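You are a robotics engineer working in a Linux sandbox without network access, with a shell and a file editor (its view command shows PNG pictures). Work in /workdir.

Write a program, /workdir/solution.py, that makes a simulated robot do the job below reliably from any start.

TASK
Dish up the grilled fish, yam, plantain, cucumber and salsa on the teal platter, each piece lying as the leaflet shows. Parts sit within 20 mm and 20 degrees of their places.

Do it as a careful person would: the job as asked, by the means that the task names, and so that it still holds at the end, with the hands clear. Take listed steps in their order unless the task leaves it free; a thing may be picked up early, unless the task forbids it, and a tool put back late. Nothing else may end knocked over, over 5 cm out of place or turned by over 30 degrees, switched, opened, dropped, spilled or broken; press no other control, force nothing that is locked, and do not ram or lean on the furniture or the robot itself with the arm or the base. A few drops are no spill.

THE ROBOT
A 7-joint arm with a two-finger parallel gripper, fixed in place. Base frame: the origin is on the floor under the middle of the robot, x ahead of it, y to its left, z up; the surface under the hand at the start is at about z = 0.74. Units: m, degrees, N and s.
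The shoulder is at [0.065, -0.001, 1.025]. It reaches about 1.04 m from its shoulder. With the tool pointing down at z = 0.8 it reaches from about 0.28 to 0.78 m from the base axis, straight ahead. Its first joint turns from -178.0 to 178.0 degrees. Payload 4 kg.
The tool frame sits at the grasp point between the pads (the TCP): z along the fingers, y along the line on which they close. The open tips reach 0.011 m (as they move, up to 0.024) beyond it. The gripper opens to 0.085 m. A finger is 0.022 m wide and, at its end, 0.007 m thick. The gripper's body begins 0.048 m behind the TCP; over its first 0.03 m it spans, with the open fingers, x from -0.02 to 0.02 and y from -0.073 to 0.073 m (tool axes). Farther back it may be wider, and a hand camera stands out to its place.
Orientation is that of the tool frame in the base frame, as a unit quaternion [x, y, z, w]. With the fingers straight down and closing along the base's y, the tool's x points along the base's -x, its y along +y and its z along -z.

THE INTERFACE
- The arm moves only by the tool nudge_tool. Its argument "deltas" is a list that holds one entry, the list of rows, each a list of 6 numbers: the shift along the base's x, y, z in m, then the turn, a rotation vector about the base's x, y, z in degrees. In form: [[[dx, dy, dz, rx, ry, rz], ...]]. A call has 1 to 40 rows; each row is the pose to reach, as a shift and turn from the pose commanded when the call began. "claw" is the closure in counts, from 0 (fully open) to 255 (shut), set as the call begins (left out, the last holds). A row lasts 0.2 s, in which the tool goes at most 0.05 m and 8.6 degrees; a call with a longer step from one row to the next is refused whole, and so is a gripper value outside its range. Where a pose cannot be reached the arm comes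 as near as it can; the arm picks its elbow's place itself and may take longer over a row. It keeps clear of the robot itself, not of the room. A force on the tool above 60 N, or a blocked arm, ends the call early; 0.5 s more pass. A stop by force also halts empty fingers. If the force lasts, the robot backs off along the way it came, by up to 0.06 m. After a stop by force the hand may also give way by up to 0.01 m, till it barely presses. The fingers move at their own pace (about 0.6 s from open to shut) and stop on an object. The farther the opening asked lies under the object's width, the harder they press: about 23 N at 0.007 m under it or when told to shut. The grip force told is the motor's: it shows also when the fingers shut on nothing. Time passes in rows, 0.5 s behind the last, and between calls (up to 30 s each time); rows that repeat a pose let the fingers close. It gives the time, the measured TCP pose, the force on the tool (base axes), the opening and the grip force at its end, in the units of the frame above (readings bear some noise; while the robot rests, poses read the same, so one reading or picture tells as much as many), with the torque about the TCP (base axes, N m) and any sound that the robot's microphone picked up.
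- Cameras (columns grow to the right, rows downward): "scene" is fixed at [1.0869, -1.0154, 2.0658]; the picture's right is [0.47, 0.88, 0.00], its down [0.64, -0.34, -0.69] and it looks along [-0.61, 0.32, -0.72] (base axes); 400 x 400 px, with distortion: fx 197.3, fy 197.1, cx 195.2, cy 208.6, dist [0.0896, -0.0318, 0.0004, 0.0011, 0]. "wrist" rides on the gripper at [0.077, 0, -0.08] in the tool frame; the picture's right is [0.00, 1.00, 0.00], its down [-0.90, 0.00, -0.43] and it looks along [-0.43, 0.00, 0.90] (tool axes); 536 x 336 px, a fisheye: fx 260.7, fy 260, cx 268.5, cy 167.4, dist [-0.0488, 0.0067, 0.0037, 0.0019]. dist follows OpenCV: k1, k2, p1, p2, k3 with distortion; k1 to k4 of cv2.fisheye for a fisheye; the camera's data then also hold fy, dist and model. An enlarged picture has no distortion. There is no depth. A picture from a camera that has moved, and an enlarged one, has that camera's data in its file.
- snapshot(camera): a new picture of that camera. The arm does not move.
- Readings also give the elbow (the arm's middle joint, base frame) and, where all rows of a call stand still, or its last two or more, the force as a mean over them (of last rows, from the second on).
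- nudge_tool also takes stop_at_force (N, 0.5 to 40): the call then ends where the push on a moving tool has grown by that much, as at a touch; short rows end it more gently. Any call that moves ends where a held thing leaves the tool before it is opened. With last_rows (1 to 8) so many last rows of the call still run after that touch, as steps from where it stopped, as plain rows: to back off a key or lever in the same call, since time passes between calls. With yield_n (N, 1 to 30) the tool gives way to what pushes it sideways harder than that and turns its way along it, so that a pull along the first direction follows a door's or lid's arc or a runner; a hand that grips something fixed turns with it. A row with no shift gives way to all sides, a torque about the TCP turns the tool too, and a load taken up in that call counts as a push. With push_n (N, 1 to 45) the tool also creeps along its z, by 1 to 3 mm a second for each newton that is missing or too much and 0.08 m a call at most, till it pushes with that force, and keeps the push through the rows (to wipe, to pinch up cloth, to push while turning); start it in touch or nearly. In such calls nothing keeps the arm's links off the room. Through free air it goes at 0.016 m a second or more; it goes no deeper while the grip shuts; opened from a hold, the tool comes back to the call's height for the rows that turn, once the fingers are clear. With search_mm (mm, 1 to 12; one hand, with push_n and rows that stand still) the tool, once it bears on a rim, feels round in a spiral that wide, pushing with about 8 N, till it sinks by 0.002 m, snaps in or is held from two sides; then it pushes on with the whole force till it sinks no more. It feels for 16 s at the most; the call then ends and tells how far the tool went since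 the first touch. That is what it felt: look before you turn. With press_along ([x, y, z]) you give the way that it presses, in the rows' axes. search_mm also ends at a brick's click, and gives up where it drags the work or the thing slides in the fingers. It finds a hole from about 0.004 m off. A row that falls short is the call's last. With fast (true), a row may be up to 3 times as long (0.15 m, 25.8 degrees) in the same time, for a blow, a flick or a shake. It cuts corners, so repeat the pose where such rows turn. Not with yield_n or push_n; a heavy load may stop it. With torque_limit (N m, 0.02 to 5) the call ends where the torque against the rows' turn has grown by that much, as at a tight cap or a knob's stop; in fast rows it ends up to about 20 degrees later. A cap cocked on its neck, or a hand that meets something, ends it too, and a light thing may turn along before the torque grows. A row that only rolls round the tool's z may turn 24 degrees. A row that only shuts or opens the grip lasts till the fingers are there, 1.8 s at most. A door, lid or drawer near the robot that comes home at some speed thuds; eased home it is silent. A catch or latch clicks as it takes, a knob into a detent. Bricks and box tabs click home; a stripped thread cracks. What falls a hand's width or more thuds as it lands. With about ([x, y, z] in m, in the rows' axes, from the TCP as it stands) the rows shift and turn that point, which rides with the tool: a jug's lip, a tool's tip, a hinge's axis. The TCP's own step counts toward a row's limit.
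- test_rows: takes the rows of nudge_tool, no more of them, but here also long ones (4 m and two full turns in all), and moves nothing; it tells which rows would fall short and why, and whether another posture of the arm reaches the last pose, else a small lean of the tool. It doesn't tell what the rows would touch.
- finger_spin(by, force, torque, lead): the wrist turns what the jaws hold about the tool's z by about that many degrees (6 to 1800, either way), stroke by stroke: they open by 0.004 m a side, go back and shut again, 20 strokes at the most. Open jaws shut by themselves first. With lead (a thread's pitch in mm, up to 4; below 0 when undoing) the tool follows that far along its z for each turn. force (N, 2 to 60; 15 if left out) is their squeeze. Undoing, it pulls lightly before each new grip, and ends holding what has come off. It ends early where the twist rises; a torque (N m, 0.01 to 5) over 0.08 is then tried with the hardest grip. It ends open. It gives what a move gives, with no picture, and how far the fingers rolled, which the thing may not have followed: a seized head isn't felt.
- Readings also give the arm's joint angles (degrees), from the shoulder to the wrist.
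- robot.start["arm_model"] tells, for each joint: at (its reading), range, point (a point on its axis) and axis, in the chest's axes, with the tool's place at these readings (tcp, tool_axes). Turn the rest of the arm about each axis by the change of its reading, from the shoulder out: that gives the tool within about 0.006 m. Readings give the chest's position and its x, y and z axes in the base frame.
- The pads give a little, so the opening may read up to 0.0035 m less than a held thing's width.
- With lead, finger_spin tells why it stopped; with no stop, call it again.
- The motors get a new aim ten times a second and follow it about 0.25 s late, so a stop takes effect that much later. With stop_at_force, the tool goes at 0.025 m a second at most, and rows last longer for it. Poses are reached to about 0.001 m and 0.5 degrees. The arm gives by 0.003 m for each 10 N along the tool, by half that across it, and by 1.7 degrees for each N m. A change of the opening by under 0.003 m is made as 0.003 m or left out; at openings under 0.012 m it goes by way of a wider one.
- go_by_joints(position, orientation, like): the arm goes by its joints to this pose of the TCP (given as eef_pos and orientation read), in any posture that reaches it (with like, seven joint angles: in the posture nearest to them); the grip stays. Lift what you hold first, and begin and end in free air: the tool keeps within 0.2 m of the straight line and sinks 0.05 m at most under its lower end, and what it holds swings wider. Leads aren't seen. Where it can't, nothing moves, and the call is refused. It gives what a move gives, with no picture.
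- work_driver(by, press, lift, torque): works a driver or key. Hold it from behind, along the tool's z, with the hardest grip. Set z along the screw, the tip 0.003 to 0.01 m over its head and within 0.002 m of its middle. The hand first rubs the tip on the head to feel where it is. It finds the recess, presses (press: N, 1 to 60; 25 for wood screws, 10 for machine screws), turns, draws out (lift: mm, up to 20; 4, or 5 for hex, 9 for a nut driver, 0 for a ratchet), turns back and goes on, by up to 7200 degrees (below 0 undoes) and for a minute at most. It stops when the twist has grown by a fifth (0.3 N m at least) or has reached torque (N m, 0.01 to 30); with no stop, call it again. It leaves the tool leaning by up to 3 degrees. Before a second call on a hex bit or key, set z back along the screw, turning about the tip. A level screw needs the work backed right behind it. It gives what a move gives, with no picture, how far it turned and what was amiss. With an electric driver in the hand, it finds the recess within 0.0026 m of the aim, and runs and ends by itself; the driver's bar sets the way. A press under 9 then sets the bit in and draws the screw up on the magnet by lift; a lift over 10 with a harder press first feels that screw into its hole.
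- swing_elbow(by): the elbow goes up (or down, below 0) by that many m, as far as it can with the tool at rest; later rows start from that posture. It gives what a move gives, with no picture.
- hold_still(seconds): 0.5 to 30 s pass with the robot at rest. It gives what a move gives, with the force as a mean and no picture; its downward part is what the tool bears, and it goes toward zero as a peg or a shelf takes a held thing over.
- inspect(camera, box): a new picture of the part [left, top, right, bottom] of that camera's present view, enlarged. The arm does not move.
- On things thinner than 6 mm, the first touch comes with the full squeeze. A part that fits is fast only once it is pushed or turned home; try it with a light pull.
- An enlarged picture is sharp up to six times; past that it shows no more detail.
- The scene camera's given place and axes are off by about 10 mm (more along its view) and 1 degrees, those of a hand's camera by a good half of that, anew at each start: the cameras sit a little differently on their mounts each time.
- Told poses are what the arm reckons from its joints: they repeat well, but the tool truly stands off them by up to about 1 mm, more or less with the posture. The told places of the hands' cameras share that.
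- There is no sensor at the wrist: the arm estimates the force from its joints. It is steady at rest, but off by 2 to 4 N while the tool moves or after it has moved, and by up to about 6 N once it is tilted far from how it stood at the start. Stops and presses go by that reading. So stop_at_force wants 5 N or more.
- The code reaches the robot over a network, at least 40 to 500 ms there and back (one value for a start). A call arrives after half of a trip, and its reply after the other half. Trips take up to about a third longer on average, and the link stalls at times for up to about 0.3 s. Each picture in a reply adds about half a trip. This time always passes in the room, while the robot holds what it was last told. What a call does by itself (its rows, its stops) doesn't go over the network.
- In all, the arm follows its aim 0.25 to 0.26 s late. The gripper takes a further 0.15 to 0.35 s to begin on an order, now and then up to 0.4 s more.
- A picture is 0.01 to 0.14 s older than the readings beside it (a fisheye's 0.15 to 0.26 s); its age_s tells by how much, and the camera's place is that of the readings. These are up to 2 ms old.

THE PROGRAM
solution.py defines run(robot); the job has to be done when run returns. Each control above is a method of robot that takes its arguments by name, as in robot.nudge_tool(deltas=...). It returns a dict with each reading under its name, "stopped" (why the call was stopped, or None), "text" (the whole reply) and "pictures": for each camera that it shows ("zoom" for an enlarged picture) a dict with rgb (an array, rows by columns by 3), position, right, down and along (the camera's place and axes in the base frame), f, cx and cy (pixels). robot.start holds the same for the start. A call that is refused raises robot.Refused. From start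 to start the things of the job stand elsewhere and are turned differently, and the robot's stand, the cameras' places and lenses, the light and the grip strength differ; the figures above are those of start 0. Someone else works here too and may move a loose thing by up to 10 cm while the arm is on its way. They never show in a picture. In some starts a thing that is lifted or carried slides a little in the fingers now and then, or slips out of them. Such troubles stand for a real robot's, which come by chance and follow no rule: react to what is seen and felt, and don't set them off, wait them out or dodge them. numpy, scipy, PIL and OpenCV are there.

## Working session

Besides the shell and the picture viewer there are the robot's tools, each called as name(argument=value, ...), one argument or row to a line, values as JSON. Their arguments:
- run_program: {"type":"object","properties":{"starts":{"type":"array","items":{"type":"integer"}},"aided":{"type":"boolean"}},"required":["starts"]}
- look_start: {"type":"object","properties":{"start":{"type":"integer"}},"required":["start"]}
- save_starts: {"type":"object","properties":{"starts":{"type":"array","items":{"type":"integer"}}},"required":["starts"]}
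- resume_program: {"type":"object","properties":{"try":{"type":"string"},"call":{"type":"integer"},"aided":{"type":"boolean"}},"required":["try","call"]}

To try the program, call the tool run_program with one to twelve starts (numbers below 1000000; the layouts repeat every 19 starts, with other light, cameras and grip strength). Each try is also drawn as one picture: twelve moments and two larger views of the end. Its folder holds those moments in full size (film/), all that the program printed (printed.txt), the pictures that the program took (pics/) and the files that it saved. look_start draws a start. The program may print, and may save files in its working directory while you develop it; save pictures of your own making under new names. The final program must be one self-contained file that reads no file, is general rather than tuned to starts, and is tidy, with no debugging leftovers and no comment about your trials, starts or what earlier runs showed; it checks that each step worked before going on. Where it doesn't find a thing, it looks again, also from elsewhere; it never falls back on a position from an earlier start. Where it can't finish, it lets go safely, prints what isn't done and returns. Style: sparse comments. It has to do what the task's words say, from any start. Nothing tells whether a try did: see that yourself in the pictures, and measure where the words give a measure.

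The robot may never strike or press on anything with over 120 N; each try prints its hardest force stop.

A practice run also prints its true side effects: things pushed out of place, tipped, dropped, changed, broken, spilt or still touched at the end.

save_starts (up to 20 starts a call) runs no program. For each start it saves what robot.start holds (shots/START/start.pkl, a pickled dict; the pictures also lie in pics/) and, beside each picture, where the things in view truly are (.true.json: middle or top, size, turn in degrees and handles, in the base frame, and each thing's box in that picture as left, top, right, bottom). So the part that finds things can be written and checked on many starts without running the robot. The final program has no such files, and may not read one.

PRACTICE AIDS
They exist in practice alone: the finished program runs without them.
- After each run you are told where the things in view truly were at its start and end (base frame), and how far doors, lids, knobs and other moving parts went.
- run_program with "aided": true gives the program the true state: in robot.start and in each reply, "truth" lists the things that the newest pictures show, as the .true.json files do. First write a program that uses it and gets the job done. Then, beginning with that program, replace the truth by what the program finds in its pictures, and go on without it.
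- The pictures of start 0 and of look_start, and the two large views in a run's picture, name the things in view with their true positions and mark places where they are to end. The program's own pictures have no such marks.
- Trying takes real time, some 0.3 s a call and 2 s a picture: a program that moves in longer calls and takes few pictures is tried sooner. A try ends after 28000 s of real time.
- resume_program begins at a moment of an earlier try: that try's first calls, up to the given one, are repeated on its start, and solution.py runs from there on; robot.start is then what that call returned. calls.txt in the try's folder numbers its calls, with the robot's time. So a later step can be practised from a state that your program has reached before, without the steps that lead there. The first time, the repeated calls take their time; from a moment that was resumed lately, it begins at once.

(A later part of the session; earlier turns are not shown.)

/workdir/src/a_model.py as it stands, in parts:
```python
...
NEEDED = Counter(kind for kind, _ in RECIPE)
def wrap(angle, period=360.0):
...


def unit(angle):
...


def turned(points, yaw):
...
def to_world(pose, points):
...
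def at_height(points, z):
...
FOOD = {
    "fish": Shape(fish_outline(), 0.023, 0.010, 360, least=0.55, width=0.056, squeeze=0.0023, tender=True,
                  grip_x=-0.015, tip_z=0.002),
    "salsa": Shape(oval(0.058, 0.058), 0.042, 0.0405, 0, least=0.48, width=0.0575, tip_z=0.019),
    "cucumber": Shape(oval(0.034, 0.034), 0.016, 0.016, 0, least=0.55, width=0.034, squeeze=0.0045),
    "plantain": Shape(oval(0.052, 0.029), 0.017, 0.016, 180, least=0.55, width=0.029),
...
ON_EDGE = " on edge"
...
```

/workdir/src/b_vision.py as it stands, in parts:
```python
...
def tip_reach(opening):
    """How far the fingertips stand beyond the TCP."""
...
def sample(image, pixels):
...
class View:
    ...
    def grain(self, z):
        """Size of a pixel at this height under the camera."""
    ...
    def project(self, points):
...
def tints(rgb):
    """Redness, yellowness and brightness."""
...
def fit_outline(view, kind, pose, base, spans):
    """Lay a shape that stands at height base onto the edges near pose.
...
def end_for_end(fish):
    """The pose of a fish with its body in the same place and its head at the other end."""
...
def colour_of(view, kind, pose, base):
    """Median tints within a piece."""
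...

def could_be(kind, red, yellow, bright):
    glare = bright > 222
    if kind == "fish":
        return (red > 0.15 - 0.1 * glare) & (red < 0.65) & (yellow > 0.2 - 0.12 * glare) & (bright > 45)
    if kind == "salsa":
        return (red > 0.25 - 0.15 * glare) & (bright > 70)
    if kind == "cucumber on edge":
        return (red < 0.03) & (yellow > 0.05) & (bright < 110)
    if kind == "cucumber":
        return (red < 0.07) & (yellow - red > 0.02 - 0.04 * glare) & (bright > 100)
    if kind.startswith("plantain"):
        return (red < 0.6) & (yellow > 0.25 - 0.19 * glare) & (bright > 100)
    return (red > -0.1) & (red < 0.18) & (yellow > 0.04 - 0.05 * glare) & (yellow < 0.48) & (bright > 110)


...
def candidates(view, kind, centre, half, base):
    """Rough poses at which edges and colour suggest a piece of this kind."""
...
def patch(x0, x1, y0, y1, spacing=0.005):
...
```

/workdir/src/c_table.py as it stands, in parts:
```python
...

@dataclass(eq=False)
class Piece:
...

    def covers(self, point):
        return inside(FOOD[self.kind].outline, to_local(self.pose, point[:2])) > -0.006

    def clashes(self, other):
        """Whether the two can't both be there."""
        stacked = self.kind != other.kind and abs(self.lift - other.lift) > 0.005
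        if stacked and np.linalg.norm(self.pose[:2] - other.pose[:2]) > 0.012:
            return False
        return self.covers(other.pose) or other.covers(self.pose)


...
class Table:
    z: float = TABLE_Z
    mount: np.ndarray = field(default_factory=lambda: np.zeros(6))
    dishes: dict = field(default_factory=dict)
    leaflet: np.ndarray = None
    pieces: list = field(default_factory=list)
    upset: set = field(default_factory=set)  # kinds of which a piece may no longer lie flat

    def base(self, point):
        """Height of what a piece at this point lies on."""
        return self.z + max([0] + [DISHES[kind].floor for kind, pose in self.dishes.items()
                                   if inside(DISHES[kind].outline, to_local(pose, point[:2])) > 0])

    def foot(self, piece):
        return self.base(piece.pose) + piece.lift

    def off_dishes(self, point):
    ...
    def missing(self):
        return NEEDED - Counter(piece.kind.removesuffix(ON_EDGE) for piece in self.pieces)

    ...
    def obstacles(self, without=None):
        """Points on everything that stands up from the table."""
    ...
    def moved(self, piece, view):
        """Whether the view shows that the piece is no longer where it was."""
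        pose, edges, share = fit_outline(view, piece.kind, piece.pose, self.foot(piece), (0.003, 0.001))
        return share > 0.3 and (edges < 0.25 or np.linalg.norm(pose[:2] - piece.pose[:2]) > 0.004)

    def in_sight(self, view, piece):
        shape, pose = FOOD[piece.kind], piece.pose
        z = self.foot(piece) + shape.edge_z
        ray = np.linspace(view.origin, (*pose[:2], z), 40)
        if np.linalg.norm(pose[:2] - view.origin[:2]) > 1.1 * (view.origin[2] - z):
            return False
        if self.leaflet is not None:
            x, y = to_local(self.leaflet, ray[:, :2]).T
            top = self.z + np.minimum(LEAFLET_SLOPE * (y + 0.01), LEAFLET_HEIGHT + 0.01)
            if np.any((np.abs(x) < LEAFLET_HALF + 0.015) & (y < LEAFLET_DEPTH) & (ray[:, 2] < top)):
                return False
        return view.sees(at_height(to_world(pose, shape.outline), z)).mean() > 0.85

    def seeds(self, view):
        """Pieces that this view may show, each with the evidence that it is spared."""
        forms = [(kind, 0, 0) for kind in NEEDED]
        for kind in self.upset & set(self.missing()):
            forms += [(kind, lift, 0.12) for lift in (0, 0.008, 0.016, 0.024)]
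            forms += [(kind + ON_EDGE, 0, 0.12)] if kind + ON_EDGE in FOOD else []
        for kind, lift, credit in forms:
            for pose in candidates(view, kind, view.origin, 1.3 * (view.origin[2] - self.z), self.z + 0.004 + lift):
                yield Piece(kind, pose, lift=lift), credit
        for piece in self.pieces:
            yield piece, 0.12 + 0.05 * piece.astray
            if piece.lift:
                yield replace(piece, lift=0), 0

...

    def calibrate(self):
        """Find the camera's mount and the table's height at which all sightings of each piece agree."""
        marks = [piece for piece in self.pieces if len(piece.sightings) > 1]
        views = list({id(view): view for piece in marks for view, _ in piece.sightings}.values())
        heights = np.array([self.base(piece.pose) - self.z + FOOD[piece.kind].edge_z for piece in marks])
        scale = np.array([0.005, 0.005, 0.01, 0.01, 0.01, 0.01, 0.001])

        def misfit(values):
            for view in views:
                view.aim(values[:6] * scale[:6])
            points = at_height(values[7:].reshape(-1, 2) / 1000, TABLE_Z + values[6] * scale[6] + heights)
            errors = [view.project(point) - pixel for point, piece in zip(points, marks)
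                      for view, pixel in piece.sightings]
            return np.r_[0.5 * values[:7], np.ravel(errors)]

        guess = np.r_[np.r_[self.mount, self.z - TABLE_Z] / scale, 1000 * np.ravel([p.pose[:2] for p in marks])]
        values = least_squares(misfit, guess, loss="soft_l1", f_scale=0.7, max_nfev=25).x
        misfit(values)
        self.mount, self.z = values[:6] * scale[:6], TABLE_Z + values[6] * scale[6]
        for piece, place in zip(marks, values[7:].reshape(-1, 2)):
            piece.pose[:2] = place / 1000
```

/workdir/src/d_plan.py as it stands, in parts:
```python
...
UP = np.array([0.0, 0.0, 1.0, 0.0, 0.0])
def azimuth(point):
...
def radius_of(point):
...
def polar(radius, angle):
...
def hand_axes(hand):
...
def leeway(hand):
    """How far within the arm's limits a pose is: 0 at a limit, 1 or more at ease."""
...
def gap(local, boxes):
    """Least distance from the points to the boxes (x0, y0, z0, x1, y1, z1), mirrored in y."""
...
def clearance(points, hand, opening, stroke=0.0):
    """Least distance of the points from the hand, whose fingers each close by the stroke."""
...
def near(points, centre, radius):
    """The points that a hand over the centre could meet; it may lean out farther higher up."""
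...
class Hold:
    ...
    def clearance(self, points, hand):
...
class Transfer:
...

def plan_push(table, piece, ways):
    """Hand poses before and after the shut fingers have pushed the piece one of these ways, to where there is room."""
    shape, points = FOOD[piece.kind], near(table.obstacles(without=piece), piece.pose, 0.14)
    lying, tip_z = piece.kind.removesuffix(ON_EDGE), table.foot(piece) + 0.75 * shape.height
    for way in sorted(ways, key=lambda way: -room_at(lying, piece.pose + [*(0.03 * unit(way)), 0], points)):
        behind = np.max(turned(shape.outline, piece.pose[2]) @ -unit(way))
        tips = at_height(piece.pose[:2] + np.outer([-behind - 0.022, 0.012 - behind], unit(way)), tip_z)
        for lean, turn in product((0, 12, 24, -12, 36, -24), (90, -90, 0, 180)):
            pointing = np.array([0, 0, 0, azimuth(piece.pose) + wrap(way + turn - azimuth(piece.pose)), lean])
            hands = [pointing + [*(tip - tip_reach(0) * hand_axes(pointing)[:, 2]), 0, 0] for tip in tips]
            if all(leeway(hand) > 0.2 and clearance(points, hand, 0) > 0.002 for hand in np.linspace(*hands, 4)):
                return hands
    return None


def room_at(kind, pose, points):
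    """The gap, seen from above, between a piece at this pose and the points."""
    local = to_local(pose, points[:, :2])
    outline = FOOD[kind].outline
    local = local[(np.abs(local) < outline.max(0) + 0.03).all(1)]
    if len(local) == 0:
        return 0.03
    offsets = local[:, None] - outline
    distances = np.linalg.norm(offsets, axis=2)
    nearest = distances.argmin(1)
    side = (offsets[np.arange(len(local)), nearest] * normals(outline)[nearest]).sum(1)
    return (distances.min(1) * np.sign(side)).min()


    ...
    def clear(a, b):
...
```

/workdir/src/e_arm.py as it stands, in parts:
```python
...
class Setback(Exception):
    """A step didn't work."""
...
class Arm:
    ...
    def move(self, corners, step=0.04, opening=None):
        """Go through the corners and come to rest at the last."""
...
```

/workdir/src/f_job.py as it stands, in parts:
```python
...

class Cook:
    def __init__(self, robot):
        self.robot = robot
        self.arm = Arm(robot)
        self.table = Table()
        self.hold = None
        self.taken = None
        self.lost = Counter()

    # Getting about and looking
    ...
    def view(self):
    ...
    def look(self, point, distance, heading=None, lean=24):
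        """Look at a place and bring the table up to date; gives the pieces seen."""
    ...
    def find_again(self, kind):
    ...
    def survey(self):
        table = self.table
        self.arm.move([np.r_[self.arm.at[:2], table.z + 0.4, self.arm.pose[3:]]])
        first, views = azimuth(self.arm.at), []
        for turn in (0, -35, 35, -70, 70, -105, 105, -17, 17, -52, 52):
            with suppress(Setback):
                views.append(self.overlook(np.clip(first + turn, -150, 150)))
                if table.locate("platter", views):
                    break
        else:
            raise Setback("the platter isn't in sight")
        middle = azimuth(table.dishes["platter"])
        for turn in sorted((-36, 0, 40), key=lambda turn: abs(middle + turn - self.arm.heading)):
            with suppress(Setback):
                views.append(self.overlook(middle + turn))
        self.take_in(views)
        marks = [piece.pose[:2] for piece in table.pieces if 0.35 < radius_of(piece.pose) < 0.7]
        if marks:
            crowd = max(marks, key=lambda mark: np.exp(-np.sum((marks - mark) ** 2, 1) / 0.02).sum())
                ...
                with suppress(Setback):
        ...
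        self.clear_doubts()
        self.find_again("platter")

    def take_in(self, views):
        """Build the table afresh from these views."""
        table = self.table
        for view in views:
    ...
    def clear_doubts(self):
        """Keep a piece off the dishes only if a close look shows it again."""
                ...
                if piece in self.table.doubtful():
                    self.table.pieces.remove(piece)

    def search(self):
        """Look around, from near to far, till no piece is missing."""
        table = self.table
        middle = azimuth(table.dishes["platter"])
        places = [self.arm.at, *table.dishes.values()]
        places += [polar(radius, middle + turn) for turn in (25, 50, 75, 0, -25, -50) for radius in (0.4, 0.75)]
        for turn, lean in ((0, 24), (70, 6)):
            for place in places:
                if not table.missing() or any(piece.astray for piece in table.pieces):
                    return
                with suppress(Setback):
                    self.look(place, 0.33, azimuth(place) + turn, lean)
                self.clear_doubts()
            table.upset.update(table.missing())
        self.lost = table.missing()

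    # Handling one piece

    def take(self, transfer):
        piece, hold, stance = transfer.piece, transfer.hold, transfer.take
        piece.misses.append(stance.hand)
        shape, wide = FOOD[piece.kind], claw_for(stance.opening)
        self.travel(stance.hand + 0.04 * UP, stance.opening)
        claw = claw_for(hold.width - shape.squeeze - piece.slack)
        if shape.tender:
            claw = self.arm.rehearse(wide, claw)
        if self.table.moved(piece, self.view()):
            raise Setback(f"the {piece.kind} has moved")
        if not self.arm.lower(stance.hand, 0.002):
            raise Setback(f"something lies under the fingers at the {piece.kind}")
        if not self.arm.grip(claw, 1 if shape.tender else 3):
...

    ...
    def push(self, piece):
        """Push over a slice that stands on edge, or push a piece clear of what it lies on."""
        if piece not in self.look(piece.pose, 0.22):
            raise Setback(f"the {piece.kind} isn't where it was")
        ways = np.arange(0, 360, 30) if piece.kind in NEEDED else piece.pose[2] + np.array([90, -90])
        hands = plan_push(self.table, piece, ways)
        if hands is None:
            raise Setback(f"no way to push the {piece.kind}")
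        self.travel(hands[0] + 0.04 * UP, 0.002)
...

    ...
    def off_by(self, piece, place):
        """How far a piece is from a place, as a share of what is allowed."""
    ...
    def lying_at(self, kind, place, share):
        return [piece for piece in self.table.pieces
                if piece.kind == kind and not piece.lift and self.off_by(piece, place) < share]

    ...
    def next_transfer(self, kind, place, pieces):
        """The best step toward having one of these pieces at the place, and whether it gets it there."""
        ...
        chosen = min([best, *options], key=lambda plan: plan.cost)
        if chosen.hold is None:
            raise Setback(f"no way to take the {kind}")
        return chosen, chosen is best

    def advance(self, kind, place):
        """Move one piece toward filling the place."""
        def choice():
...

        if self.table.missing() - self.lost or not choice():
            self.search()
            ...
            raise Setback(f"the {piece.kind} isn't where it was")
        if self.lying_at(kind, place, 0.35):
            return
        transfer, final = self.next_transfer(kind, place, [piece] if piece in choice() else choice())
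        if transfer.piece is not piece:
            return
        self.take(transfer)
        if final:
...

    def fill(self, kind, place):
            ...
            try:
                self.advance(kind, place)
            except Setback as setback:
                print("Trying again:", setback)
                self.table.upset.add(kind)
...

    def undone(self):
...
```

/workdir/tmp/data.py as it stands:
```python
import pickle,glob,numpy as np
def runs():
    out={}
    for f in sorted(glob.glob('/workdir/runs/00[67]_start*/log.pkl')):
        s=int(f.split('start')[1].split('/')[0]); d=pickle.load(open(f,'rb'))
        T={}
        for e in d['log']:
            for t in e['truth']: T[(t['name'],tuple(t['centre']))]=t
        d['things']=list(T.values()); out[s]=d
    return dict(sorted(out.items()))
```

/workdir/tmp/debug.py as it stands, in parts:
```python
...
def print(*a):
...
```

View /workdir/runs/046_start18/film.png

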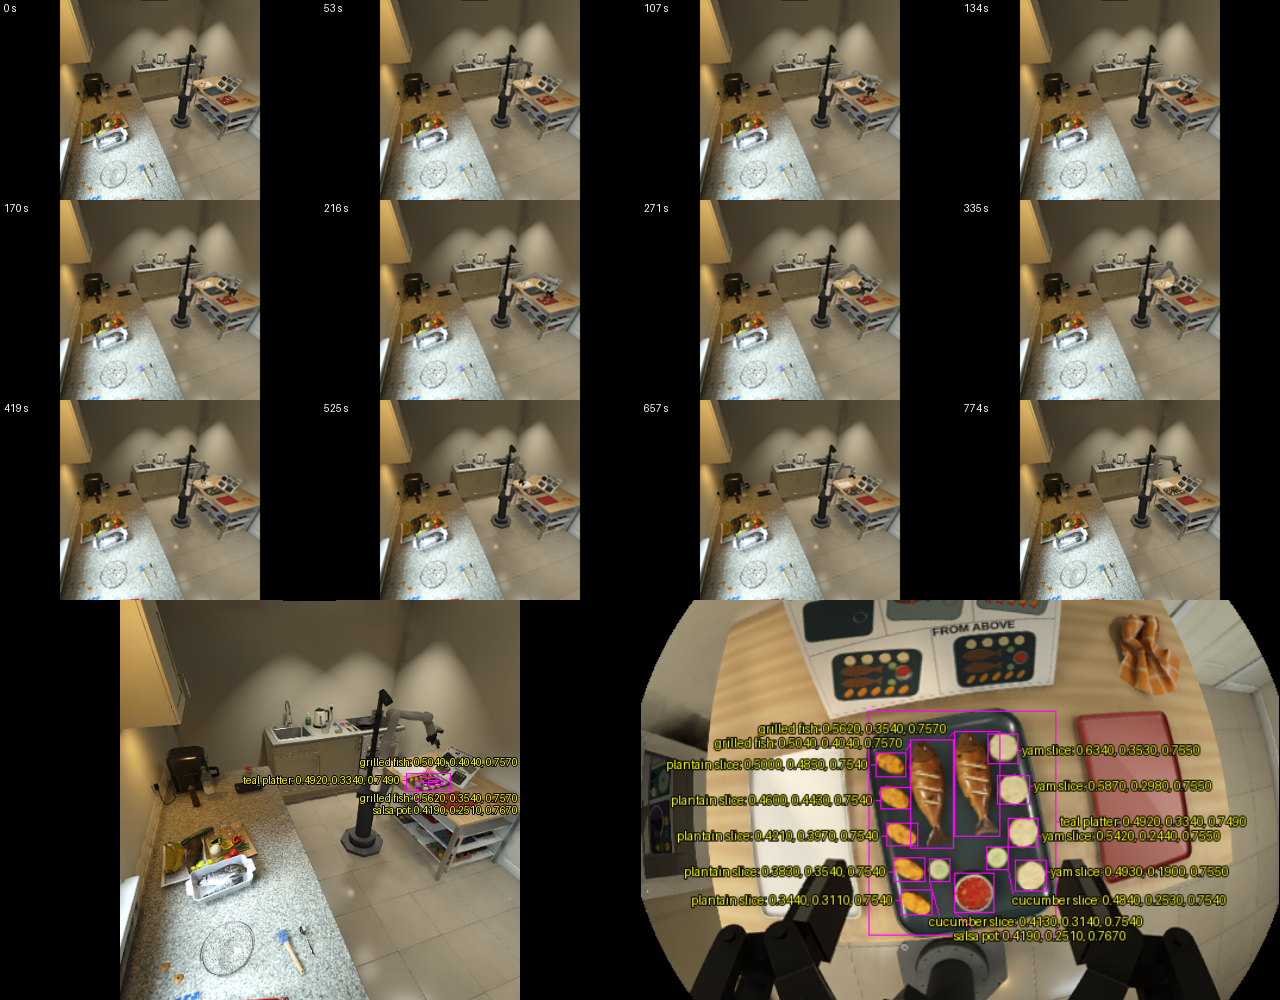

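```bash
cd /workdir; n=$(grep -n "view 7[6-9]\| view 80" runs/045_start15/dbg.txt | head -1 | cut -d: -f1); tail -n +$n runs/045_start15/dbg.txt | grep -v stroke | cut -c1-250
```

```text
 view 76 n=14 p1/0
TAKE t=1008 plantain [  0.6327  -0.0536 135.    ] cost 1.3 hold [0. 0. 0.] 0 0.0 hand [  0.6327  -0.0536   0.773  -45.       0.    ] open 0.0490
 hover 77 plantain False e0.74 sh1.00 d0.3 err 1/0 1/0
 lower True [0.042  0.1463 0.264 ] False
 held w0.0287 F11.6
Trying again: DROP p z12 T0
 view 78 n=14 p2/0 s1 p1/-1 p1/0 c2
 dish platter 79 0.13 0.28 False
 view 79 n=14 p1/-0 s1
TAKE t=1033 plantain [ 0.5969 -0.0184  8.8147] cost 8.6 hold [-0.0053  0.      0.    ] -18 5.0 hand [  0.6021  -0.0176   0.7798   8.8147 -18.    ] open 0.0430
 hover 80 plantain False e0.72 sh1.00 d1.9 err 1/-0 3/1
 lower True [-0.5216  0.0025  0.1494] False
 held w0.0287 F12.2
Trying again: DROP p z17 T18
 view 81 n=14 c1 c2 s1 p1/0 f1/0 p1/-3
 dish platter 82 0.29 0.38 False
 view 82 n=14 c1 p2/-1 s1
TAKE t=1065 plantain [ 0.5824 -0.0138 13.8982] cost 14.2 hold [0.0052 0.     0.    ] 24 8.2 hand [ 0.5774 -0.0151  0.7824 13.8982 24.    ] open 0.0490
 hover 83 plantain False e0.80 sh1.00 d2.5 err 2/-1 1/-4
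 lower True [-0.1537 -0.5476  0.5823] False
 held w0.0304 F20.7
 SHORT [ 0.5155  0.0651  0.8153  7.8491 23.9472] [ 0.5119  0.071   0.8154  7.7616 24.    ] [6.7, 30.4, -1.6, 126.9, -31.9, -1.5, 32.0] stopped in row 11: the held thing left the tool; the commanded pose is now the measured one
Trying again: the arm stopped short (stopped in row 11: the held thing left the tool; the commanded pose is now the measured one)
 view 84 n=14 c1 c2 p1/0 s1 p4/-0 p1/-1 f1/0
 view 85 n=14 c1 p0/0 p9/6
TAKE t=1117 plantain [ 0.5503  0.0273 17.2037] cost 3.7 hold [0.0078 0.     0.    ] 24 1.7 hand [ 0.5428  0.0249  0.7774 17.2037 24.    ] open 0.0430
 hover 86 plantain True e0.23 sh1.00 d4.6 err 9/6 5/11
Trying again: the plantain has moved
 dish white tray 87 0.27 0.28 False
 view 87 n=14 c1 p2/-0 s1 c2 f2/-1 p0/0 f1/0 p1/1
 view 88 n=14 c1 s1 p1/7 c2
TAKE t=1158 plantain [ 0.5561  0.0192 17.7546] cost 22.4 hold [-0.005  0.    75.   ] 0 8.0 hand [  0.5589   0.015    0.7661 -57.2454   0.    ] open 0.0646
 hover 89 plantain False e0.42 sh1.00 d2.3 err 1/7 1/-2
 lower False [ 0.1475 -0.0602  9.2126] True
Trying again: something lies under the fingers at the plantain
 dish platter 90 0.29 0.41 False
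 view 90 n=14 c1 p1/7 p0/0 p1/-1
 elbow [56.9, 42.7, 45.8] [31.4, 35.9, 6.7]
 dish platter 91 0.27 0.33 False
 view 91 n=14 p5/-8
TAKE t=1237 plantain [0.5612 0.0205 2.8797] cost 22.7 hold [ 0.  0. 60.] 0 8.0 hand [  0.5612   0.0205   0.7667 122.8797   0.    ] open 0.0671
 hover 92 plantain False e0.29 sh1.00 d0.8 err 5/-8 4/-11
 lower False [-0.2574 -0.2025  8.2699] True
Trying again: something lies under the fingers at the plantain
 elbow [-49.7, 12.3, -63.3] [-34.1, 8.0, -41.7]
 view 94 n=14 c1 c2 s1 p0/0 p5/-8 p1/-1
 elbow [66.7, 53.3, 66.5] [43.0, 37.8, 24.0]
 dish platter 95 0.25 0.33 False
 view 95 n=14 p5/-8
TAKE t=1344 plantain [0.5612 0.0204 3.4307] cost 25.2 hold [ 0.0049  0.     60.    ] 30 15.3 hand [  0.5585   0.0245   0.7738 -56.5693  30.    ] open 0.0671
 hover 96 plantain True e0.66 sh1.00 d4.0 err 5/-8 3/1
Trying again: the plantain has moved
 view 97 n=14 c1 p0/0 p5/-8
 view 98 n=14 y0 y0 y1
TAKE t=1390 yam [0.229  0.5188 0.    ] cost 0.5 hold [0. 0. 0.] 0 0.0 hand [ 0.229   0.5188  0.7709 70.      0.    ] open 0.0660
 hover 99 yam False e0.71 sh1.00 d0.5 err 0 1
 lower True [-0.2428 -0.5739 -0.3165] False
 held w0.0465 F17.4
 lower True [0.4142 0.0894 0.7835] False
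 letgo F17.1 w0.0465 [ 0.4888  0.3642  0.7727 55.9497 -0.2087]
 view 101 n=14 y1 c2
 view 102 n=14 y0
TAKE t=1423 yam [0.1639 0.48   0.    ] cost 0.8 hold [0. 0. 0.] 0 0.0 hand [ 0.1639  0.48    0.7709 80.      0.    ] open 0.0660
 hover 103 yam False e0.59 sh1.00 d0.0 err 0 0
 lower True [ 0.3793 -0.8263 -0.1165] False
 held w0.0469 F21.3
 lower True [-0.6533  0.3222  0.8835] False
 letgo F20.9 w0.0469 [ 0.5386  0.3149  0.7728 25.7657  0.3351]
 view 105 n=14 y1 c2 s1 y1 f0/1
 dish platter 106 0.24 0.22 False
 view 106 n=14 y1
TAKE t=1458 yam [0.3655 0.6104 0.    ] cost 0.9 hold [0. 0. 0.] 0 0.0 hand [ 0.3655  0.6104  0.7669 60.      0.    ] open 0.0660
 hover 107 yam False e0.55 sh1.00 d1.1 err 1 1
 lower True [ 0.0099  0.187  -0.8165] False
 held w0.0465 F16.8
 dish platter 108 0.29 0.46 False
 lower True [0.2793 0.155  1.4835] False
 letgo F17.2 w0.0465 [ 0.5904  0.2652  0.7734 45.3893  0.2113]
 view 109 n=14 y0 c2 y1 y1
 view 110 n=14 y1
TAKE t=1496 yam [0.1967 0.5977 0.    ] cost 6.9 hold [0.0061 0.     0.    ] 24 2.5 hand [ 0.1956  0.5917  0.7755 80.     24.    ] open 0.0600
 hover 111 yam False e0.81 sh1.00 d0.8 err 1 0
 lower True [ 0.0904 -0.105  -0.5814] False
 held w0.0469 F16.7
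 lower True [0.231  0.7832 0.7186] False
 letgo F16.6 w0.0469 [ 0.6387  0.2107  0.7772 66.0457 23.9543]
 elbow [-22.5, 50.4, -52.0] [-0.2, 39.4, -10.0]
 dish white tray 113 0.27 0.27 False
 view 113 n=14 y2 c1 y1 s1 y2 y1 f1/1
 elbow [80.3, 4.5, 46.8] [80.2, 4.5, 46.8]
 locate platter True [  0.5043   0.2176 317.0999] 1/0
 view 114 n=14 y1 y2 c1 c1 y2 p1/-0 p1/-1 s1 p0/0 y1 p1/1 f2/-1 f1/1 p9/-2
 elbow [46.9, 43.2, 49.0] [29.2, 36.3, 19.4]
 view 115 n=14 p2/-2
TAKE t=1573 plantain [0.5567 0.0221 9.4908] cost 7.4 hold [0.0042 0.     0.    ] 12 3.9 hand [ 0.5525  0.0214  0.7813  9.4908 12.    ] open 0.0430
 hover 116 plantain False e0.69 sh1.00 d3.7 err 2/-2 3/-2
 lower True [0.1864 0.2136 0.5059] False
 held w0.0287 F12.4
 lower True [-0.382  -0.2501 -1.0941] False
 letgo F11.8 w0.0287 [ 0.5215  0.0668  0.7792  9.1122 11.9793]
 view 118 n=14 p1/0 c1 s1 c2 y1 p1/0 f2/-1 y2 f1/1
 locate platter True [  0.5044   0.2177 317.2038] 1/0
 view 119 n=14 y1 c2 y2 c1 y2 p1/1 y1 s1 p1/-1 p1/0 p1/1 p1/0 f2/-1 f1/1
All pieces lie on the platter as the leaflet shows.
```

```bash
cd /workdir; ls runs/045_start15; cat tmp/vw.py; python tmp/vw.py 045_start15 119 120 2>&1 | tail -3; python - <<'E'
import pickle,numpy as np
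L=pickle.load(open('runs/045_start15/log.pkl','rb'))['log']
for i in (119,120):
    print(i,[(t['name'][:5],np.round(t['centre'],3).tolist(),t.get('tilt')) for t in L[i]['truth'] if 'plant' in t['name'] or 'platter' in t['name']])
E
```

```text
calls.txt
dbg.txt
film
film.png
log.pkl
pics
printed.txt
solution.py
# python vw.py RUN i j k ... : montage of logged views
import sys,pickle,numpy as np,cv2
from PIL import Image
L=pickle.load(open('/workdir/runs/%s/log.pkl'%sys.argv[1],'rb'))['log']; T=[]
for i in map(int,sys.argv[2:]):
    im=np.ascontiguousarray(L[i]['pic']['rgb'][...,:3]).copy(); cv2.putText(im,str(i),(4,24),0,.8,(255,0,255),2); T.append(im)
n=2 if len(T)<=4 else 3
while len(T)%n: T.append(T[0]*0)
Image.fromarray(np.vstack([np.hstack(T[i:i+n]) for i in range(0,len(T),n)])).save('/workdir/tmp/l.png')
119 [('teal ', [0.504, 0.217, 0.749], 0), ('plant', [0.354, 0.229, 0.754], 0), ('plant', [0.44, 0.146, 0.754], 0), ('plant', [0.397, 0.188, 0.754], 0), ('plant', [0.525, 0.066, 0.754], 0), ('plant', [0.474, 0.112, 0.754], 0), ('fish ', [0.684, 0.431, 0.873], 0)]
120 [('teal ', [0.504, 0.217, 0.749], 0), ('plant', [0.354, 0.229, 0.754], 0), ('plant', [0.44, 0.146, 0.754], 0), ('plant', [0.397, 0.188, 0.754], 0), ('plant', [0.474, 0.112, 0.754], 0), ('fish ', [0.684, 0.431, 0.873], 0)]
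```

View /workdir/tmp/l.png

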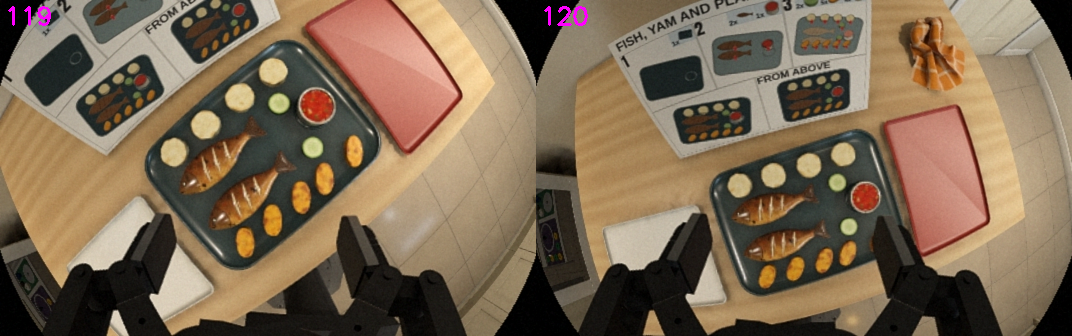

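```bash
cd /workdir; n=$(grep -n " view 37" runs/045_start16/dbg.txt | head -1 | cut -d: -f1); tail -n +$n runs/045_start16/dbg.txt | grep -v stroke | cut -c1-230 | head -40; cat tmp/lib.py; ls runs | tail -30 | tr '\n' ' '; python tmp/vw.py 045_start16 39 40 41 42 43 44
```

```text
 view 37 n=14 p2/-1 p2/0 p1/2
TAKE t=364 plantain [ 0.1835  0.5343 44.4491] cost 1.9 hold [0. 0. 0.] 0 0.0 hand [ 0.1835  0.5343  0.7732 44.4491  0.    ] open 0.0490
 hover 38 plantain False e0.75 sh1.00 d1.1 err 2/-1 1/1
 lower True [-0.1955  0.3084  0.1057] False
 held w0.0289 F8.2
Trying again: DROP p z14 T90
 view 39 n=13 c2 p1/3 f3/-0 p1/0E p1/2 y2 p164/-20 GONE fish[  0.4635   0.3705 318.3196] plantain[  0.1328   0.3963 136.7779]
SEARCH {'fish': 1}
PUSH plantain on edge [ 0.287   0.3766 42.3533]
 view 40 n=13 p2/1 p2/0 p2/0 f3/-0 p1/1E f2/0 GONE plantain[ 0.45    0.3773 22.2871]
 lower True [-0.2065 -0.1057  0.0782] False
 dish white tray 41 0.23 0.65 False
 view 41 n=14 c2 p2/-0 p1/-0 p2/-1 f3/-0 f2/1 p1/-3 p120/22E
PUSH plantain on edge [ 0.3859  0.4765 45.5293]
 view 42 n=14 f2/0 y3 y4 p135/20E
 lower True [-0.2124  0.3584 -1.0218] False
 dish white tray 43 0.29 0.68 False
 view 43 n=14 c2 p3/4 y2 y4 p136/20E
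PUSH plantain on edge [ 0.3987  0.4896 43.9413]
 view 44 n=14 y2 y3 p132/21E
 lower True [ 0.1106  0.0349 -0.3218] False
 view 45 n=14 c2 y2 y3 p127/22E
PUSH plantain on edge [ 0.3918  0.4827 45.5293]
 view 46 n=14 y2 y4 p133/20E
 lower True [ 0.2152  0.794  -0.5218] False
 dish white tray 47 0.29 0.69 False
 view 47 n=14 c2 y3 y3 p127/22E
PUSH plantain on edge [ 0.3915  0.4829 45.5293]
 view 48 n=14 y2 y5 p138/20E
 lower True [0.3155 0.0898 0.1782] False
 dish white tray 49 0.29 0.67 False
 view 49 n=14 c2 p3/4 y2 y4 p125/22E
PUSH plantain on edge [ 0.3899  0.4813 46.0587]
 view 50 n=14 y2 y4 p132/20E
 lower True [0.0606 0.5824 0.2782] False
 dish white tray 51 0.29 0.69 False
 view 51 n=14 c2 y2 y3 p127/22E
PUSH plantain on edge [ 0.3917  0.4825 45.5293]
 dish white tray 52 0.30 0.67 False
 view 52 n=14 y2 y3 p130/21E
import glob,sys,types
src=''.join(open(f).read() for f in sorted(glob.glob('/workdir/src/[a-z]_*.py')))
open('/workdir/tmp/sol.py','w').write(src)
sys.path.insert(0,'/workdir/tmp')
from sol import *
from data import *
np.set_printoptions(precision=3,suppress=True,linewidth=220)
KIND={'grilled fish':'fish','salsa pot':'salsa','cucumber slice':'cucumber','plantain slice':'plantain','yam slice':'yam','teal platter':'platter','white tray':'white tray','red tray':'red tray'}
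def mkview(e,cal): return View(e['pic'],dict(eef_pos=e['p'],orientation=e['q'],gripper_width=e['w']),cal)
033_start2 034_start18 035_start0 035_start18 036_start0 036_start18 037_start18 038_start14 038_start2 038_start4 038_start6 039_start14 040_start10 040_start14 040_start5 040_start7 040_start8 040_start9 041_start10 041_start11 041_start12 041_start13 041_start8 042_start11 043_start11 044_start11 045_start15 045_start16 046_start17 046_start18 
```

View /workdir/tmp/l.png

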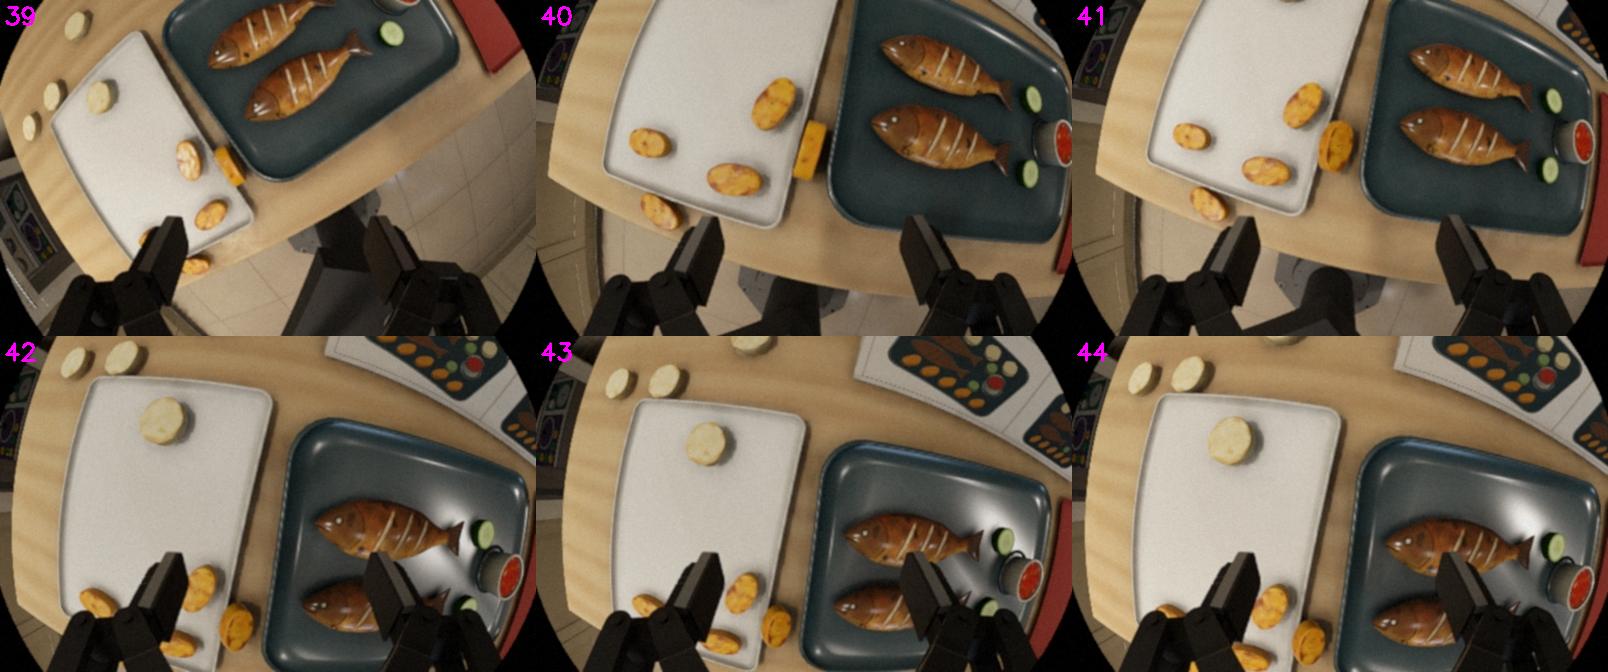

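```bash
cd /workdir; cp -r src tmp/src_v1; python - <<'E'
import re
p='src/c_table.py'; s=open(p).read()
a=s.index('@dataclass(eq=False)'); b=s.index('    def covers(')
s=s[:a]+'''CREDIT = 0.12  # evidence that a piece is spared where it is expected


@dataclass(eq=False)
class Piece:
    kind: str
    pose: np.ndarray
    lift: float = 0.0      # how high it has come to lie on something else
    grain: float = np.inf  # size of a pixel in the view that gave the pose
    merit: float = 0.0     # by how much its best sighting passed the least score
    gauged: bool = True    # whether its lift is known
    slack: float = 0.0     # how much narrower it has proved than its kind
    sightings: list = field(default_factory=list)
    misses: list = field(default_factory=list)  # hand poses that failed to take it

    @property
    def food(self):
        return self.kind.removesuffix(ON_EDGE)

    @property
    def faint(self):
        return self.merit < 0 or self.kind != self.food

    @property
    def stuck(self):
        return self.kind != self.food or len(self.misses) >= (2 if self.lift else 5)

    def distance(self, point):
        return np.linalg.norm(self.pose[:2] - point[:2])

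'''+s[b:]
s=s.replace("if stacked and np.linalg.norm(self.pose[:2] - other.pose[:2]) > 0.012:","if stacked and self.distance(other.pose) > 0.012:")
s=s.replace("""may no longer lie flat
""","""may no longer lie flat
    tried: list = field(default_factory=list)  # where faint pieces were reached for
""")
s=s.replace("Counter(piece.kind.removesuffix(ON_EDGE) for piece in self.pieces)","Counter(piece.food for piece in self.pieces)")
s=s.replace("(edges < 0.25 or np.linalg.norm(pose[:2] - piece.pose[:2]) > 0.004)","(edges < 0.25 or piece.distance(pose) > 0.004)")
s=s.replace("if np.linalg.norm(pose[:2] - view.origin[:2]) > 1.1 *","if piece.distance(view.origin) > 1.1 *")
a=s.index('    def seeds('); b=s.index('    def calibrate(')
s=s[:a]+'''    def seeds(self, view, forms):
        """Rough guesses at pieces of these kinds and lifts."""
        half = 1.3 * (view.origin[2] - self.z)
        return [Piece(kind, pose, lift) for kind, lift in forms
                for pose in candidates(view, kind, view.origin, half, self.z + 0.004 + lift)]

    def detect(self, view, seeds, credit):
        """The pieces that the view shows at these seeds."""
        for seed in seeds:
            kind, base = seed.kind, self.foot(seed)
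            if not self.in_sight(view, seed) or self.off_dishes(seed.pose) > 0.2 or radius_of(seed.pose) < 0.17:
                continue
            pose, score, _ = fit_outline(view, kind, seed.pose, base, (0.008, 0.003, 0.001))
            merit = score - FOOD[kind].least
            if merit + credit < 0 or not could_be(kind, *colour_of(view, kind, pose, base)):
                continue
            if kind == "fish" and score < fit_outline(view, kind, end_for_end(pose), base, (0.008, 0.002))[1]:
                continue
            if kind in NEEDED or has_ends(view, kind, pose, base):
                yield Piece(kind, pose, seed.lift, view.grain(base), merit, gauged=seed.food not in self.upset)

    def recognise(self, view, found, known):
        """The best of the found pieces that can all be there, each merged into the known one that it is."""
        kept, shown = [], []
        for seen in sorted(found, key=lambda piece: -piece.merit):
            if any(map(seen.clashes, kept)):
                continue
            kept.append(seen)
            piece = next((piece for piece in known if piece.kind == seen.kind and piece not in shown
                          and piece.distance(seen.pose) < 0.024), seen)
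            centre = at_height(seen.pose[:2], self.foot(seen) + FOOD[seen.kind].edge_z)
            ray = centre - view.origin
            pose = np.r_[(centre + ray * (piece.lift - seen.lift) / ray[2])[:2], seen.pose[2]]
            if seen.grain < 1.3 * piece.grain or piece.distance(pose) > 0.004:
                piece.pose, piece.grain = pose, seen.grain
            piece.merit = max(piece.merit, seen.merit)
            piece.sightings.append((view, view.project(centre)))
            shown.append(piece)
        return shown

    def update(self, view):
        """Bring the pieces in line with a view; gives those that it shows."""
        known = self.pieces
        sure = [piece for piece in known if not piece.faint]
        found = [*self.detect(view, self.seeds(view, [(kind, 0) for kind in NEEDED]), 0),
                 *self.detect(view, sure, CREDIT)]
        shown = self.recognise(view, found, known)
        self.pieces = shown + [piece for piece in sure if piece not in shown
                               and not self.in_sight(view, piece) and not any(map(piece.clashes, shown))]
        for kind, count in self.missing().items():
            if kind in self.upset:
                faint = [piece for piece in known if piece.food == kind and piece.faint and piece not in shown]
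                shown += self.add_strays(view, kind, count, faint)
        return [piece for piece in shown if piece in self.pieces]

    def add_strays(self, view, kind, count, known):
        """Add the likeliest pieces that lie badly, where no sure one does; gives those that the view shows."""
        forms = [(kind, 0), (kind, 0.016)] + [(kind + ON_EDGE, 0)] * (kind + ON_EDGE in FOOD)
        found = [piece for piece in self.detect(view, known + self.seeds(view, forms), CREDIT)
                 if not any(map(piece.clashes, self.pieces))]
        for piece in found:
            piece.merit -= 0.04 * (piece.lift > 0) + 0.06 * sum(piece.distance(spot) < 0.015 for spot in self.tried)
        shown = self.recognise(view, [piece for piece in found if piece.merit > -1.4 * CREDIT], known)
        unseen = [piece for piece in known if piece not in shown and not any(map(piece.clashes, self.pieces + shown))]
        for piece in unseen:
            piece.merit = min(piece.merit, 0) - 0.04 * self.in_sight(view, piece)
        strays = shown + [piece for piece in unseen if piece.merit > -2 * CREDIT]
        self.pieces += sorted(strays, key=lambda piece: -piece.merit)[:count]
        return shown

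    def triangulate(self, piece):
        """Take a piece's place and lift from its sightings; tells whether they came from sides enough apart."""
        centre = at_height(piece.pose[:2], self.foot(piece) + FOOD[piece.kind].edge_z)
        rays = np.reshape([view.origin - centre for view, _ in piece.sightings], (-1, 3))
        rays /= np.linalg.norm(rays, axis=1, keepdims=True)
        if np.min(rays @ rays.T, initial=1) > np.cos(np.radians(30)):
            return False
        centre = least_squares(lambda point: np.ravel([view.project(point) - pixel for view, pixel in piece.sightings]),
                               centre, x_scale=0.001).x
        lift = centre[2] - self.base(centre) - FOOD[piece.kind].edge_z
        piece.pose[:2], piece.lift = centre[:2], min(lift, 0.045) * (lift > 0.003)
        return True

'''+s[b:]
open(p,'w').write(s)

p='src/b_vision.py'; s=open(p).read()
s=s.replace('''def could_be(''','''def has_ends(view, kind, pose, base):
    """Whether the colour changes beyond both ends of a slice on edge, as it doesn't along a gap."""
    shape = FOOD[kind]
    spots = np.outer([-1, 0, 1], [shape.outline[:, 0].max() + 0.012, 0])[:, None] + patch(0, 0, -0.004, 0.004, 0.001)
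    red, yellow, bright = tints(np.float32(sample(view.rgb, view.project(
        at_height(to_world(pose, spots), base + shape.edge_z)))))
    colours = np.median([red, yellow, np.log(bright + 8) / 3], axis=2)
    return np.linalg.norm(np.diff(colours), axis=0).min() > 0.12


def could_be(''')
open(p,'w').write(s)

p='src/d_plan.py'; s=open(p).read()
a=s.index('def plan_push('); b=s.index('def room_at(')
s=s[:a]+'''def plan_push(table, piece):
    """Hand poses before and after the shut fingers have pushed a piece over, or along, to where there is room."""
    shape, points = FOOD[piece.kind], near(table.obstacles(without=piece), piece.pose, 0.14)
    if piece.kind == piece.food:
        ways, stroke, height = np.arange(0, 360, 20), 0.025, 0.3 * shape.height
    else:
        ways, stroke, height = piece.pose[2] + np.array([90, -90]), 0.012, 0.75 * shape.height
    in_the_way = points[points[:, 2] > table.base(piece.pose) + 0.003]
    ways = sorted(ways, key=lambda way: -room_at(piece.food, piece.pose + [*(0.025 * unit(way)), 0], in_the_way))
    for way in ways[:max(2, len(ways) // 3)]:
        behind = np.max(turned(shape.outline, piece.pose[2]) @ -unit(way))
        line = piece.pose[:2] + np.outer([-behind - 0.022, stroke - behind], unit(way))
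        for rise, lean, turn in product((0, 0.005), (0, 12, 24, -12, 36, -24), (90, -90, 0, 180)):
            pointing = np.array([0, 0, 0, azimuth(piece.pose) + wrap(way + turn - azimuth(piece.pose)), lean])
            hands = [pointing + [*(tip - tip_reach(0) * hand_axes(pointing)[:, 2]), 0, 0]
                     for tip in at_height(line, table.foot(piece) + height + rise)]
            if all(leeway(hand) > 0.2 and clearance(points, hand, 0) > 0.002 for hand in np.linspace(*hands, 6)):
                return hands
    return None


'''+s[b:]
open(p,'w').write(s)

p='src/f_job.py'; s=open(p).read()
a=s.index('    def search('); b=s.index('    # Handling one piece')
s=s[:a]+'''    def search(self):
        """Look around, from near to far, till no piece is missing; faint ones count after the nearer looks."""
        table, site = self.table, self.arm.at
        middle = azimuth(table.dishes["platter"])
        nearer = [(site, 0.3, 0, 24), *((dish, 0.33, 0, 24) for dish in table.dishes.values()),
                  *((site, 0.25, *side) for side in SIDES)]
        places = [polar(radius, middle + turn) for turn in (25, 50, 75, 0, -25, -50) for radius in (0.4, 0.75)]
        farther = [(place, 0.33, 0, 24) for place in places]
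        farther += [(place, 0.33, *side) for side in SIDES[:3] for place in [*table.dishes.values(), *places[::3]]]
        for count, (place, distance, turn, lean) in enumerate(nearer + farther):
            if not table.missing() and (count >= len(nearer) or all(piece.merit >= 0 for piece in table.pieces)):
                return
            if count == len(nearer) + len(places):
                table.upset.update(table.missing())
            with suppress(Setback):
                self.look(place, distance, azimuth(place) + turn, lean)
            self.clear_doubts()
        self.lost = table.missing()

    def gauge(self, piece):
        """Find, by looking from several sides, how high a piece lies."""
        piece.gauged, piece.sightings = True, []
        for turn, lean in SIDES:
            with suppress(Setback):
                self.look(piece.pose, 0.22, azimuth(piece.pose) + turn, lean)
            if piece not in self.table.pieces or self.table.triangulate(piece):
                return
        piece.lift = max(piece.lift, 0.006 * piece.faint)

'''+s[b:]
s=s.replace('''class Cook:
''','''SIDES = ((0, 0), (0, 48), (90, 0), (-90, 0), (0, 24))  # turns and leans for looking at a place


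class Cook:
''')
s=s.replace('''        piece.misses.append(stance.hand)
''','''        piece.misses.append(stance.hand)
        piece.gauged = False
''')
s=s.replace("        if self.table.moved(piece, self.view()):","        if not piece.lift and self.table.moved(piece, self.view()):")
a=s.index('        if piece not in self.look(piece.pose, 0.22):'); b=s.index('        if hands is None:')
s=s[:a]+'''        self.look(piece.pose, 0.22)
        if piece not in self.table.pieces:
            raise Setback(f"the {piece.kind} isn't where it was")
        hands = plan_push(self.table, piece)
        piece.misses = piece.misses[-1:]
'''+s[b:]
s=s.replace('''        self.table.pieces.remove(piece)
        self.arm.move([self.arm.pose + 0.045 * UP], 0.025)
        self.look(piece.pose, 0.25)''','''        self.table.pieces.remove(piece)
        self.table.upset.add(piece.food)
        self.arm.move([self.arm.pose + 0.045 * UP], 0.025)
        self.look(piece.pose, 0.25)''')
s=s.replace("if piece.kind == kind and not piece.lift and self.off_by(piece, place) < share]","if piece.kind == kind and piece.gauged and not piece.lift and self.off_by(piece, place) < share]")
a=s.index('        if self.table.missing() - self.lost or not choice():'); b=s.index('        if self.lying_at(kind, place, 0.35):')
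s=s[:a]+'''        for piece in list(self.table.pieces):
            if piece in self.table.pieces and not piece.gauged and not piece.stuck:
                self.gauge(piece)
        self.table.tried += [piece.pose[:2] for piece in self.table.pieces if piece.faint and piece.food == kind]
        for piece in self.table.pieces:
            if piece.stuck and piece.food == kind:
                return self.push(piece)
        if not choice():
            return
        transfer, _ = self.next_transfer(kind, place, choice())
        if transfer.hold is None:
            return self.push(transfer.piece or choice()[0])
        piece = transfer.piece
        seen = self.look(piece.pose, 0.19, transfer.take.hand[3], np.clip(transfer.hold.lean, 0, 30))
        if piece not in (self.table.pieces if piece.faint else seen):
            raise Setback(f"the {piece.kind} isn't where it was")
'''+s[b:]
s=s.replace('''        if transfer.piece is not piece:
            return
''','''        if transfer.piece is not piece or transfer.hold is None:
            return
''')
s=s.replace('''        if chosen.hold is None:
            raise Setback(f"no way to take the {kind}")
''','')
s=s.replace('''            try:
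                self.advance(kind, place)
''','''            try:
                if self.table.missing() - self.lost:
                    self.search()
                self.advance(kind, place)
''')
s=s.replace('''            self.find_again("platter")
            if not self.undone():
                return
''','''            self.find_again("platter")
            if not self.undone():
                return
            self.lost.clear()
''')
open(p,'w').write(s)
E
sed -n '/def next_transfer/,/def undone/p' src/f_job.py
```

```text
    def next_transfer(self, kind, place, pieces):
        """The best step toward having one of these pieces at the place, and whether it gets it there."""
        table, slot = self.table, self.table.slot(place)
        best = Transfer(None, slot, np.inf)
        for piece in pieces:
            target = self.target(kind, place, piece)
            if target is not None:
                best = min(best, plan_transfer(table, piece, target, best.cost), key=lambda plan: plan.cost)
        if best.cost < 10:
            return best, True
        if all(self.target(kind, place, piece) is None for piece in pieces):
            blocker = min(table.pieces, key=lambda other: room_at(kind, slot, to_world(other.pose, FOOD[other.kind].outline))
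                          + (other in pieces))
            options = [plan_parking(table, blocker, None)]
        else:
            options = [plan_parking(table, piece, slot, best.cost) for piece in ([best.piece] if best.hold else pieces)]
        chosen = min([best, *options], key=lambda plan: plan.cost)
        return chosen, chosen is best

    def advance(self, kind, place):
        """Move one piece toward filling the place."""
        def choice():
            on_platter = [piece for piece in self.spare(kind) if self.off_by(piece, place) < 3]
            raised = [piece for piece in self.spare(kind) if piece.lift]
            return raised or self.lying_at(kind, place, 0.8) or on_platter or self.spare(kind)

        for piece in list(self.table.pieces):
            if piece in self.table.pieces and not piece.gauged and not piece.stuck:
                self.gauge(piece)
        self.table.tried += [piece.pose[:2] for piece in self.table.pieces if piece.faint and piece.food == kind]
        for piece in self.table.pieces:
            if piece.stuck and piece.food == kind:
                return self.push(piece)
        if not choice():
            return
        transfer, _ = self.next_transfer(kind, place, choice())
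        if transfer.hold is None:
            return self.push(transfer.piece or choice()[0])
        piece = transfer.piece
        seen = self.look(piece.pose, 0.19, transfer.take.hand[3], np.clip(transfer.hold.lean, 0, 30))
        if piece not in (self.table.pieces if piece.faint else seen):
            raise Setback(f"the {piece.kind} isn't where it was")
        if self.lying_at(kind, place, 0.35):
            return
        transfer, final = self.next_transfer(kind, place, [piece] if piece in choice() else choice())
        if transfer.piece is not piece or transfer.hold is None:
            return
        self.take(transfer)
        if final:
            offset = to_local(self.table.dishes["platter"], transfer.target[:2])
            self.leave(lambda: self.table.slot((*offset, place[2])))
        else:
            self.leave(lambda: transfer.target)
        self.look_below(self.arm.pose, 0.22)

    def fill(self, kind, place):
        for attempt in range(8):
            if self.lying_at(kind, place, 0.4 if attempt < 3 else 0.7):
                return
            try:
                if self.table.missing() - self.lost:
                    self.search()
                self.advance(kind, place)
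            except Setback as setback:
                print("Trying again:", setback)
                self.table.upset.add(kind)
                with suppress(Setback):
                    self.recover()

    def undone(self):
```

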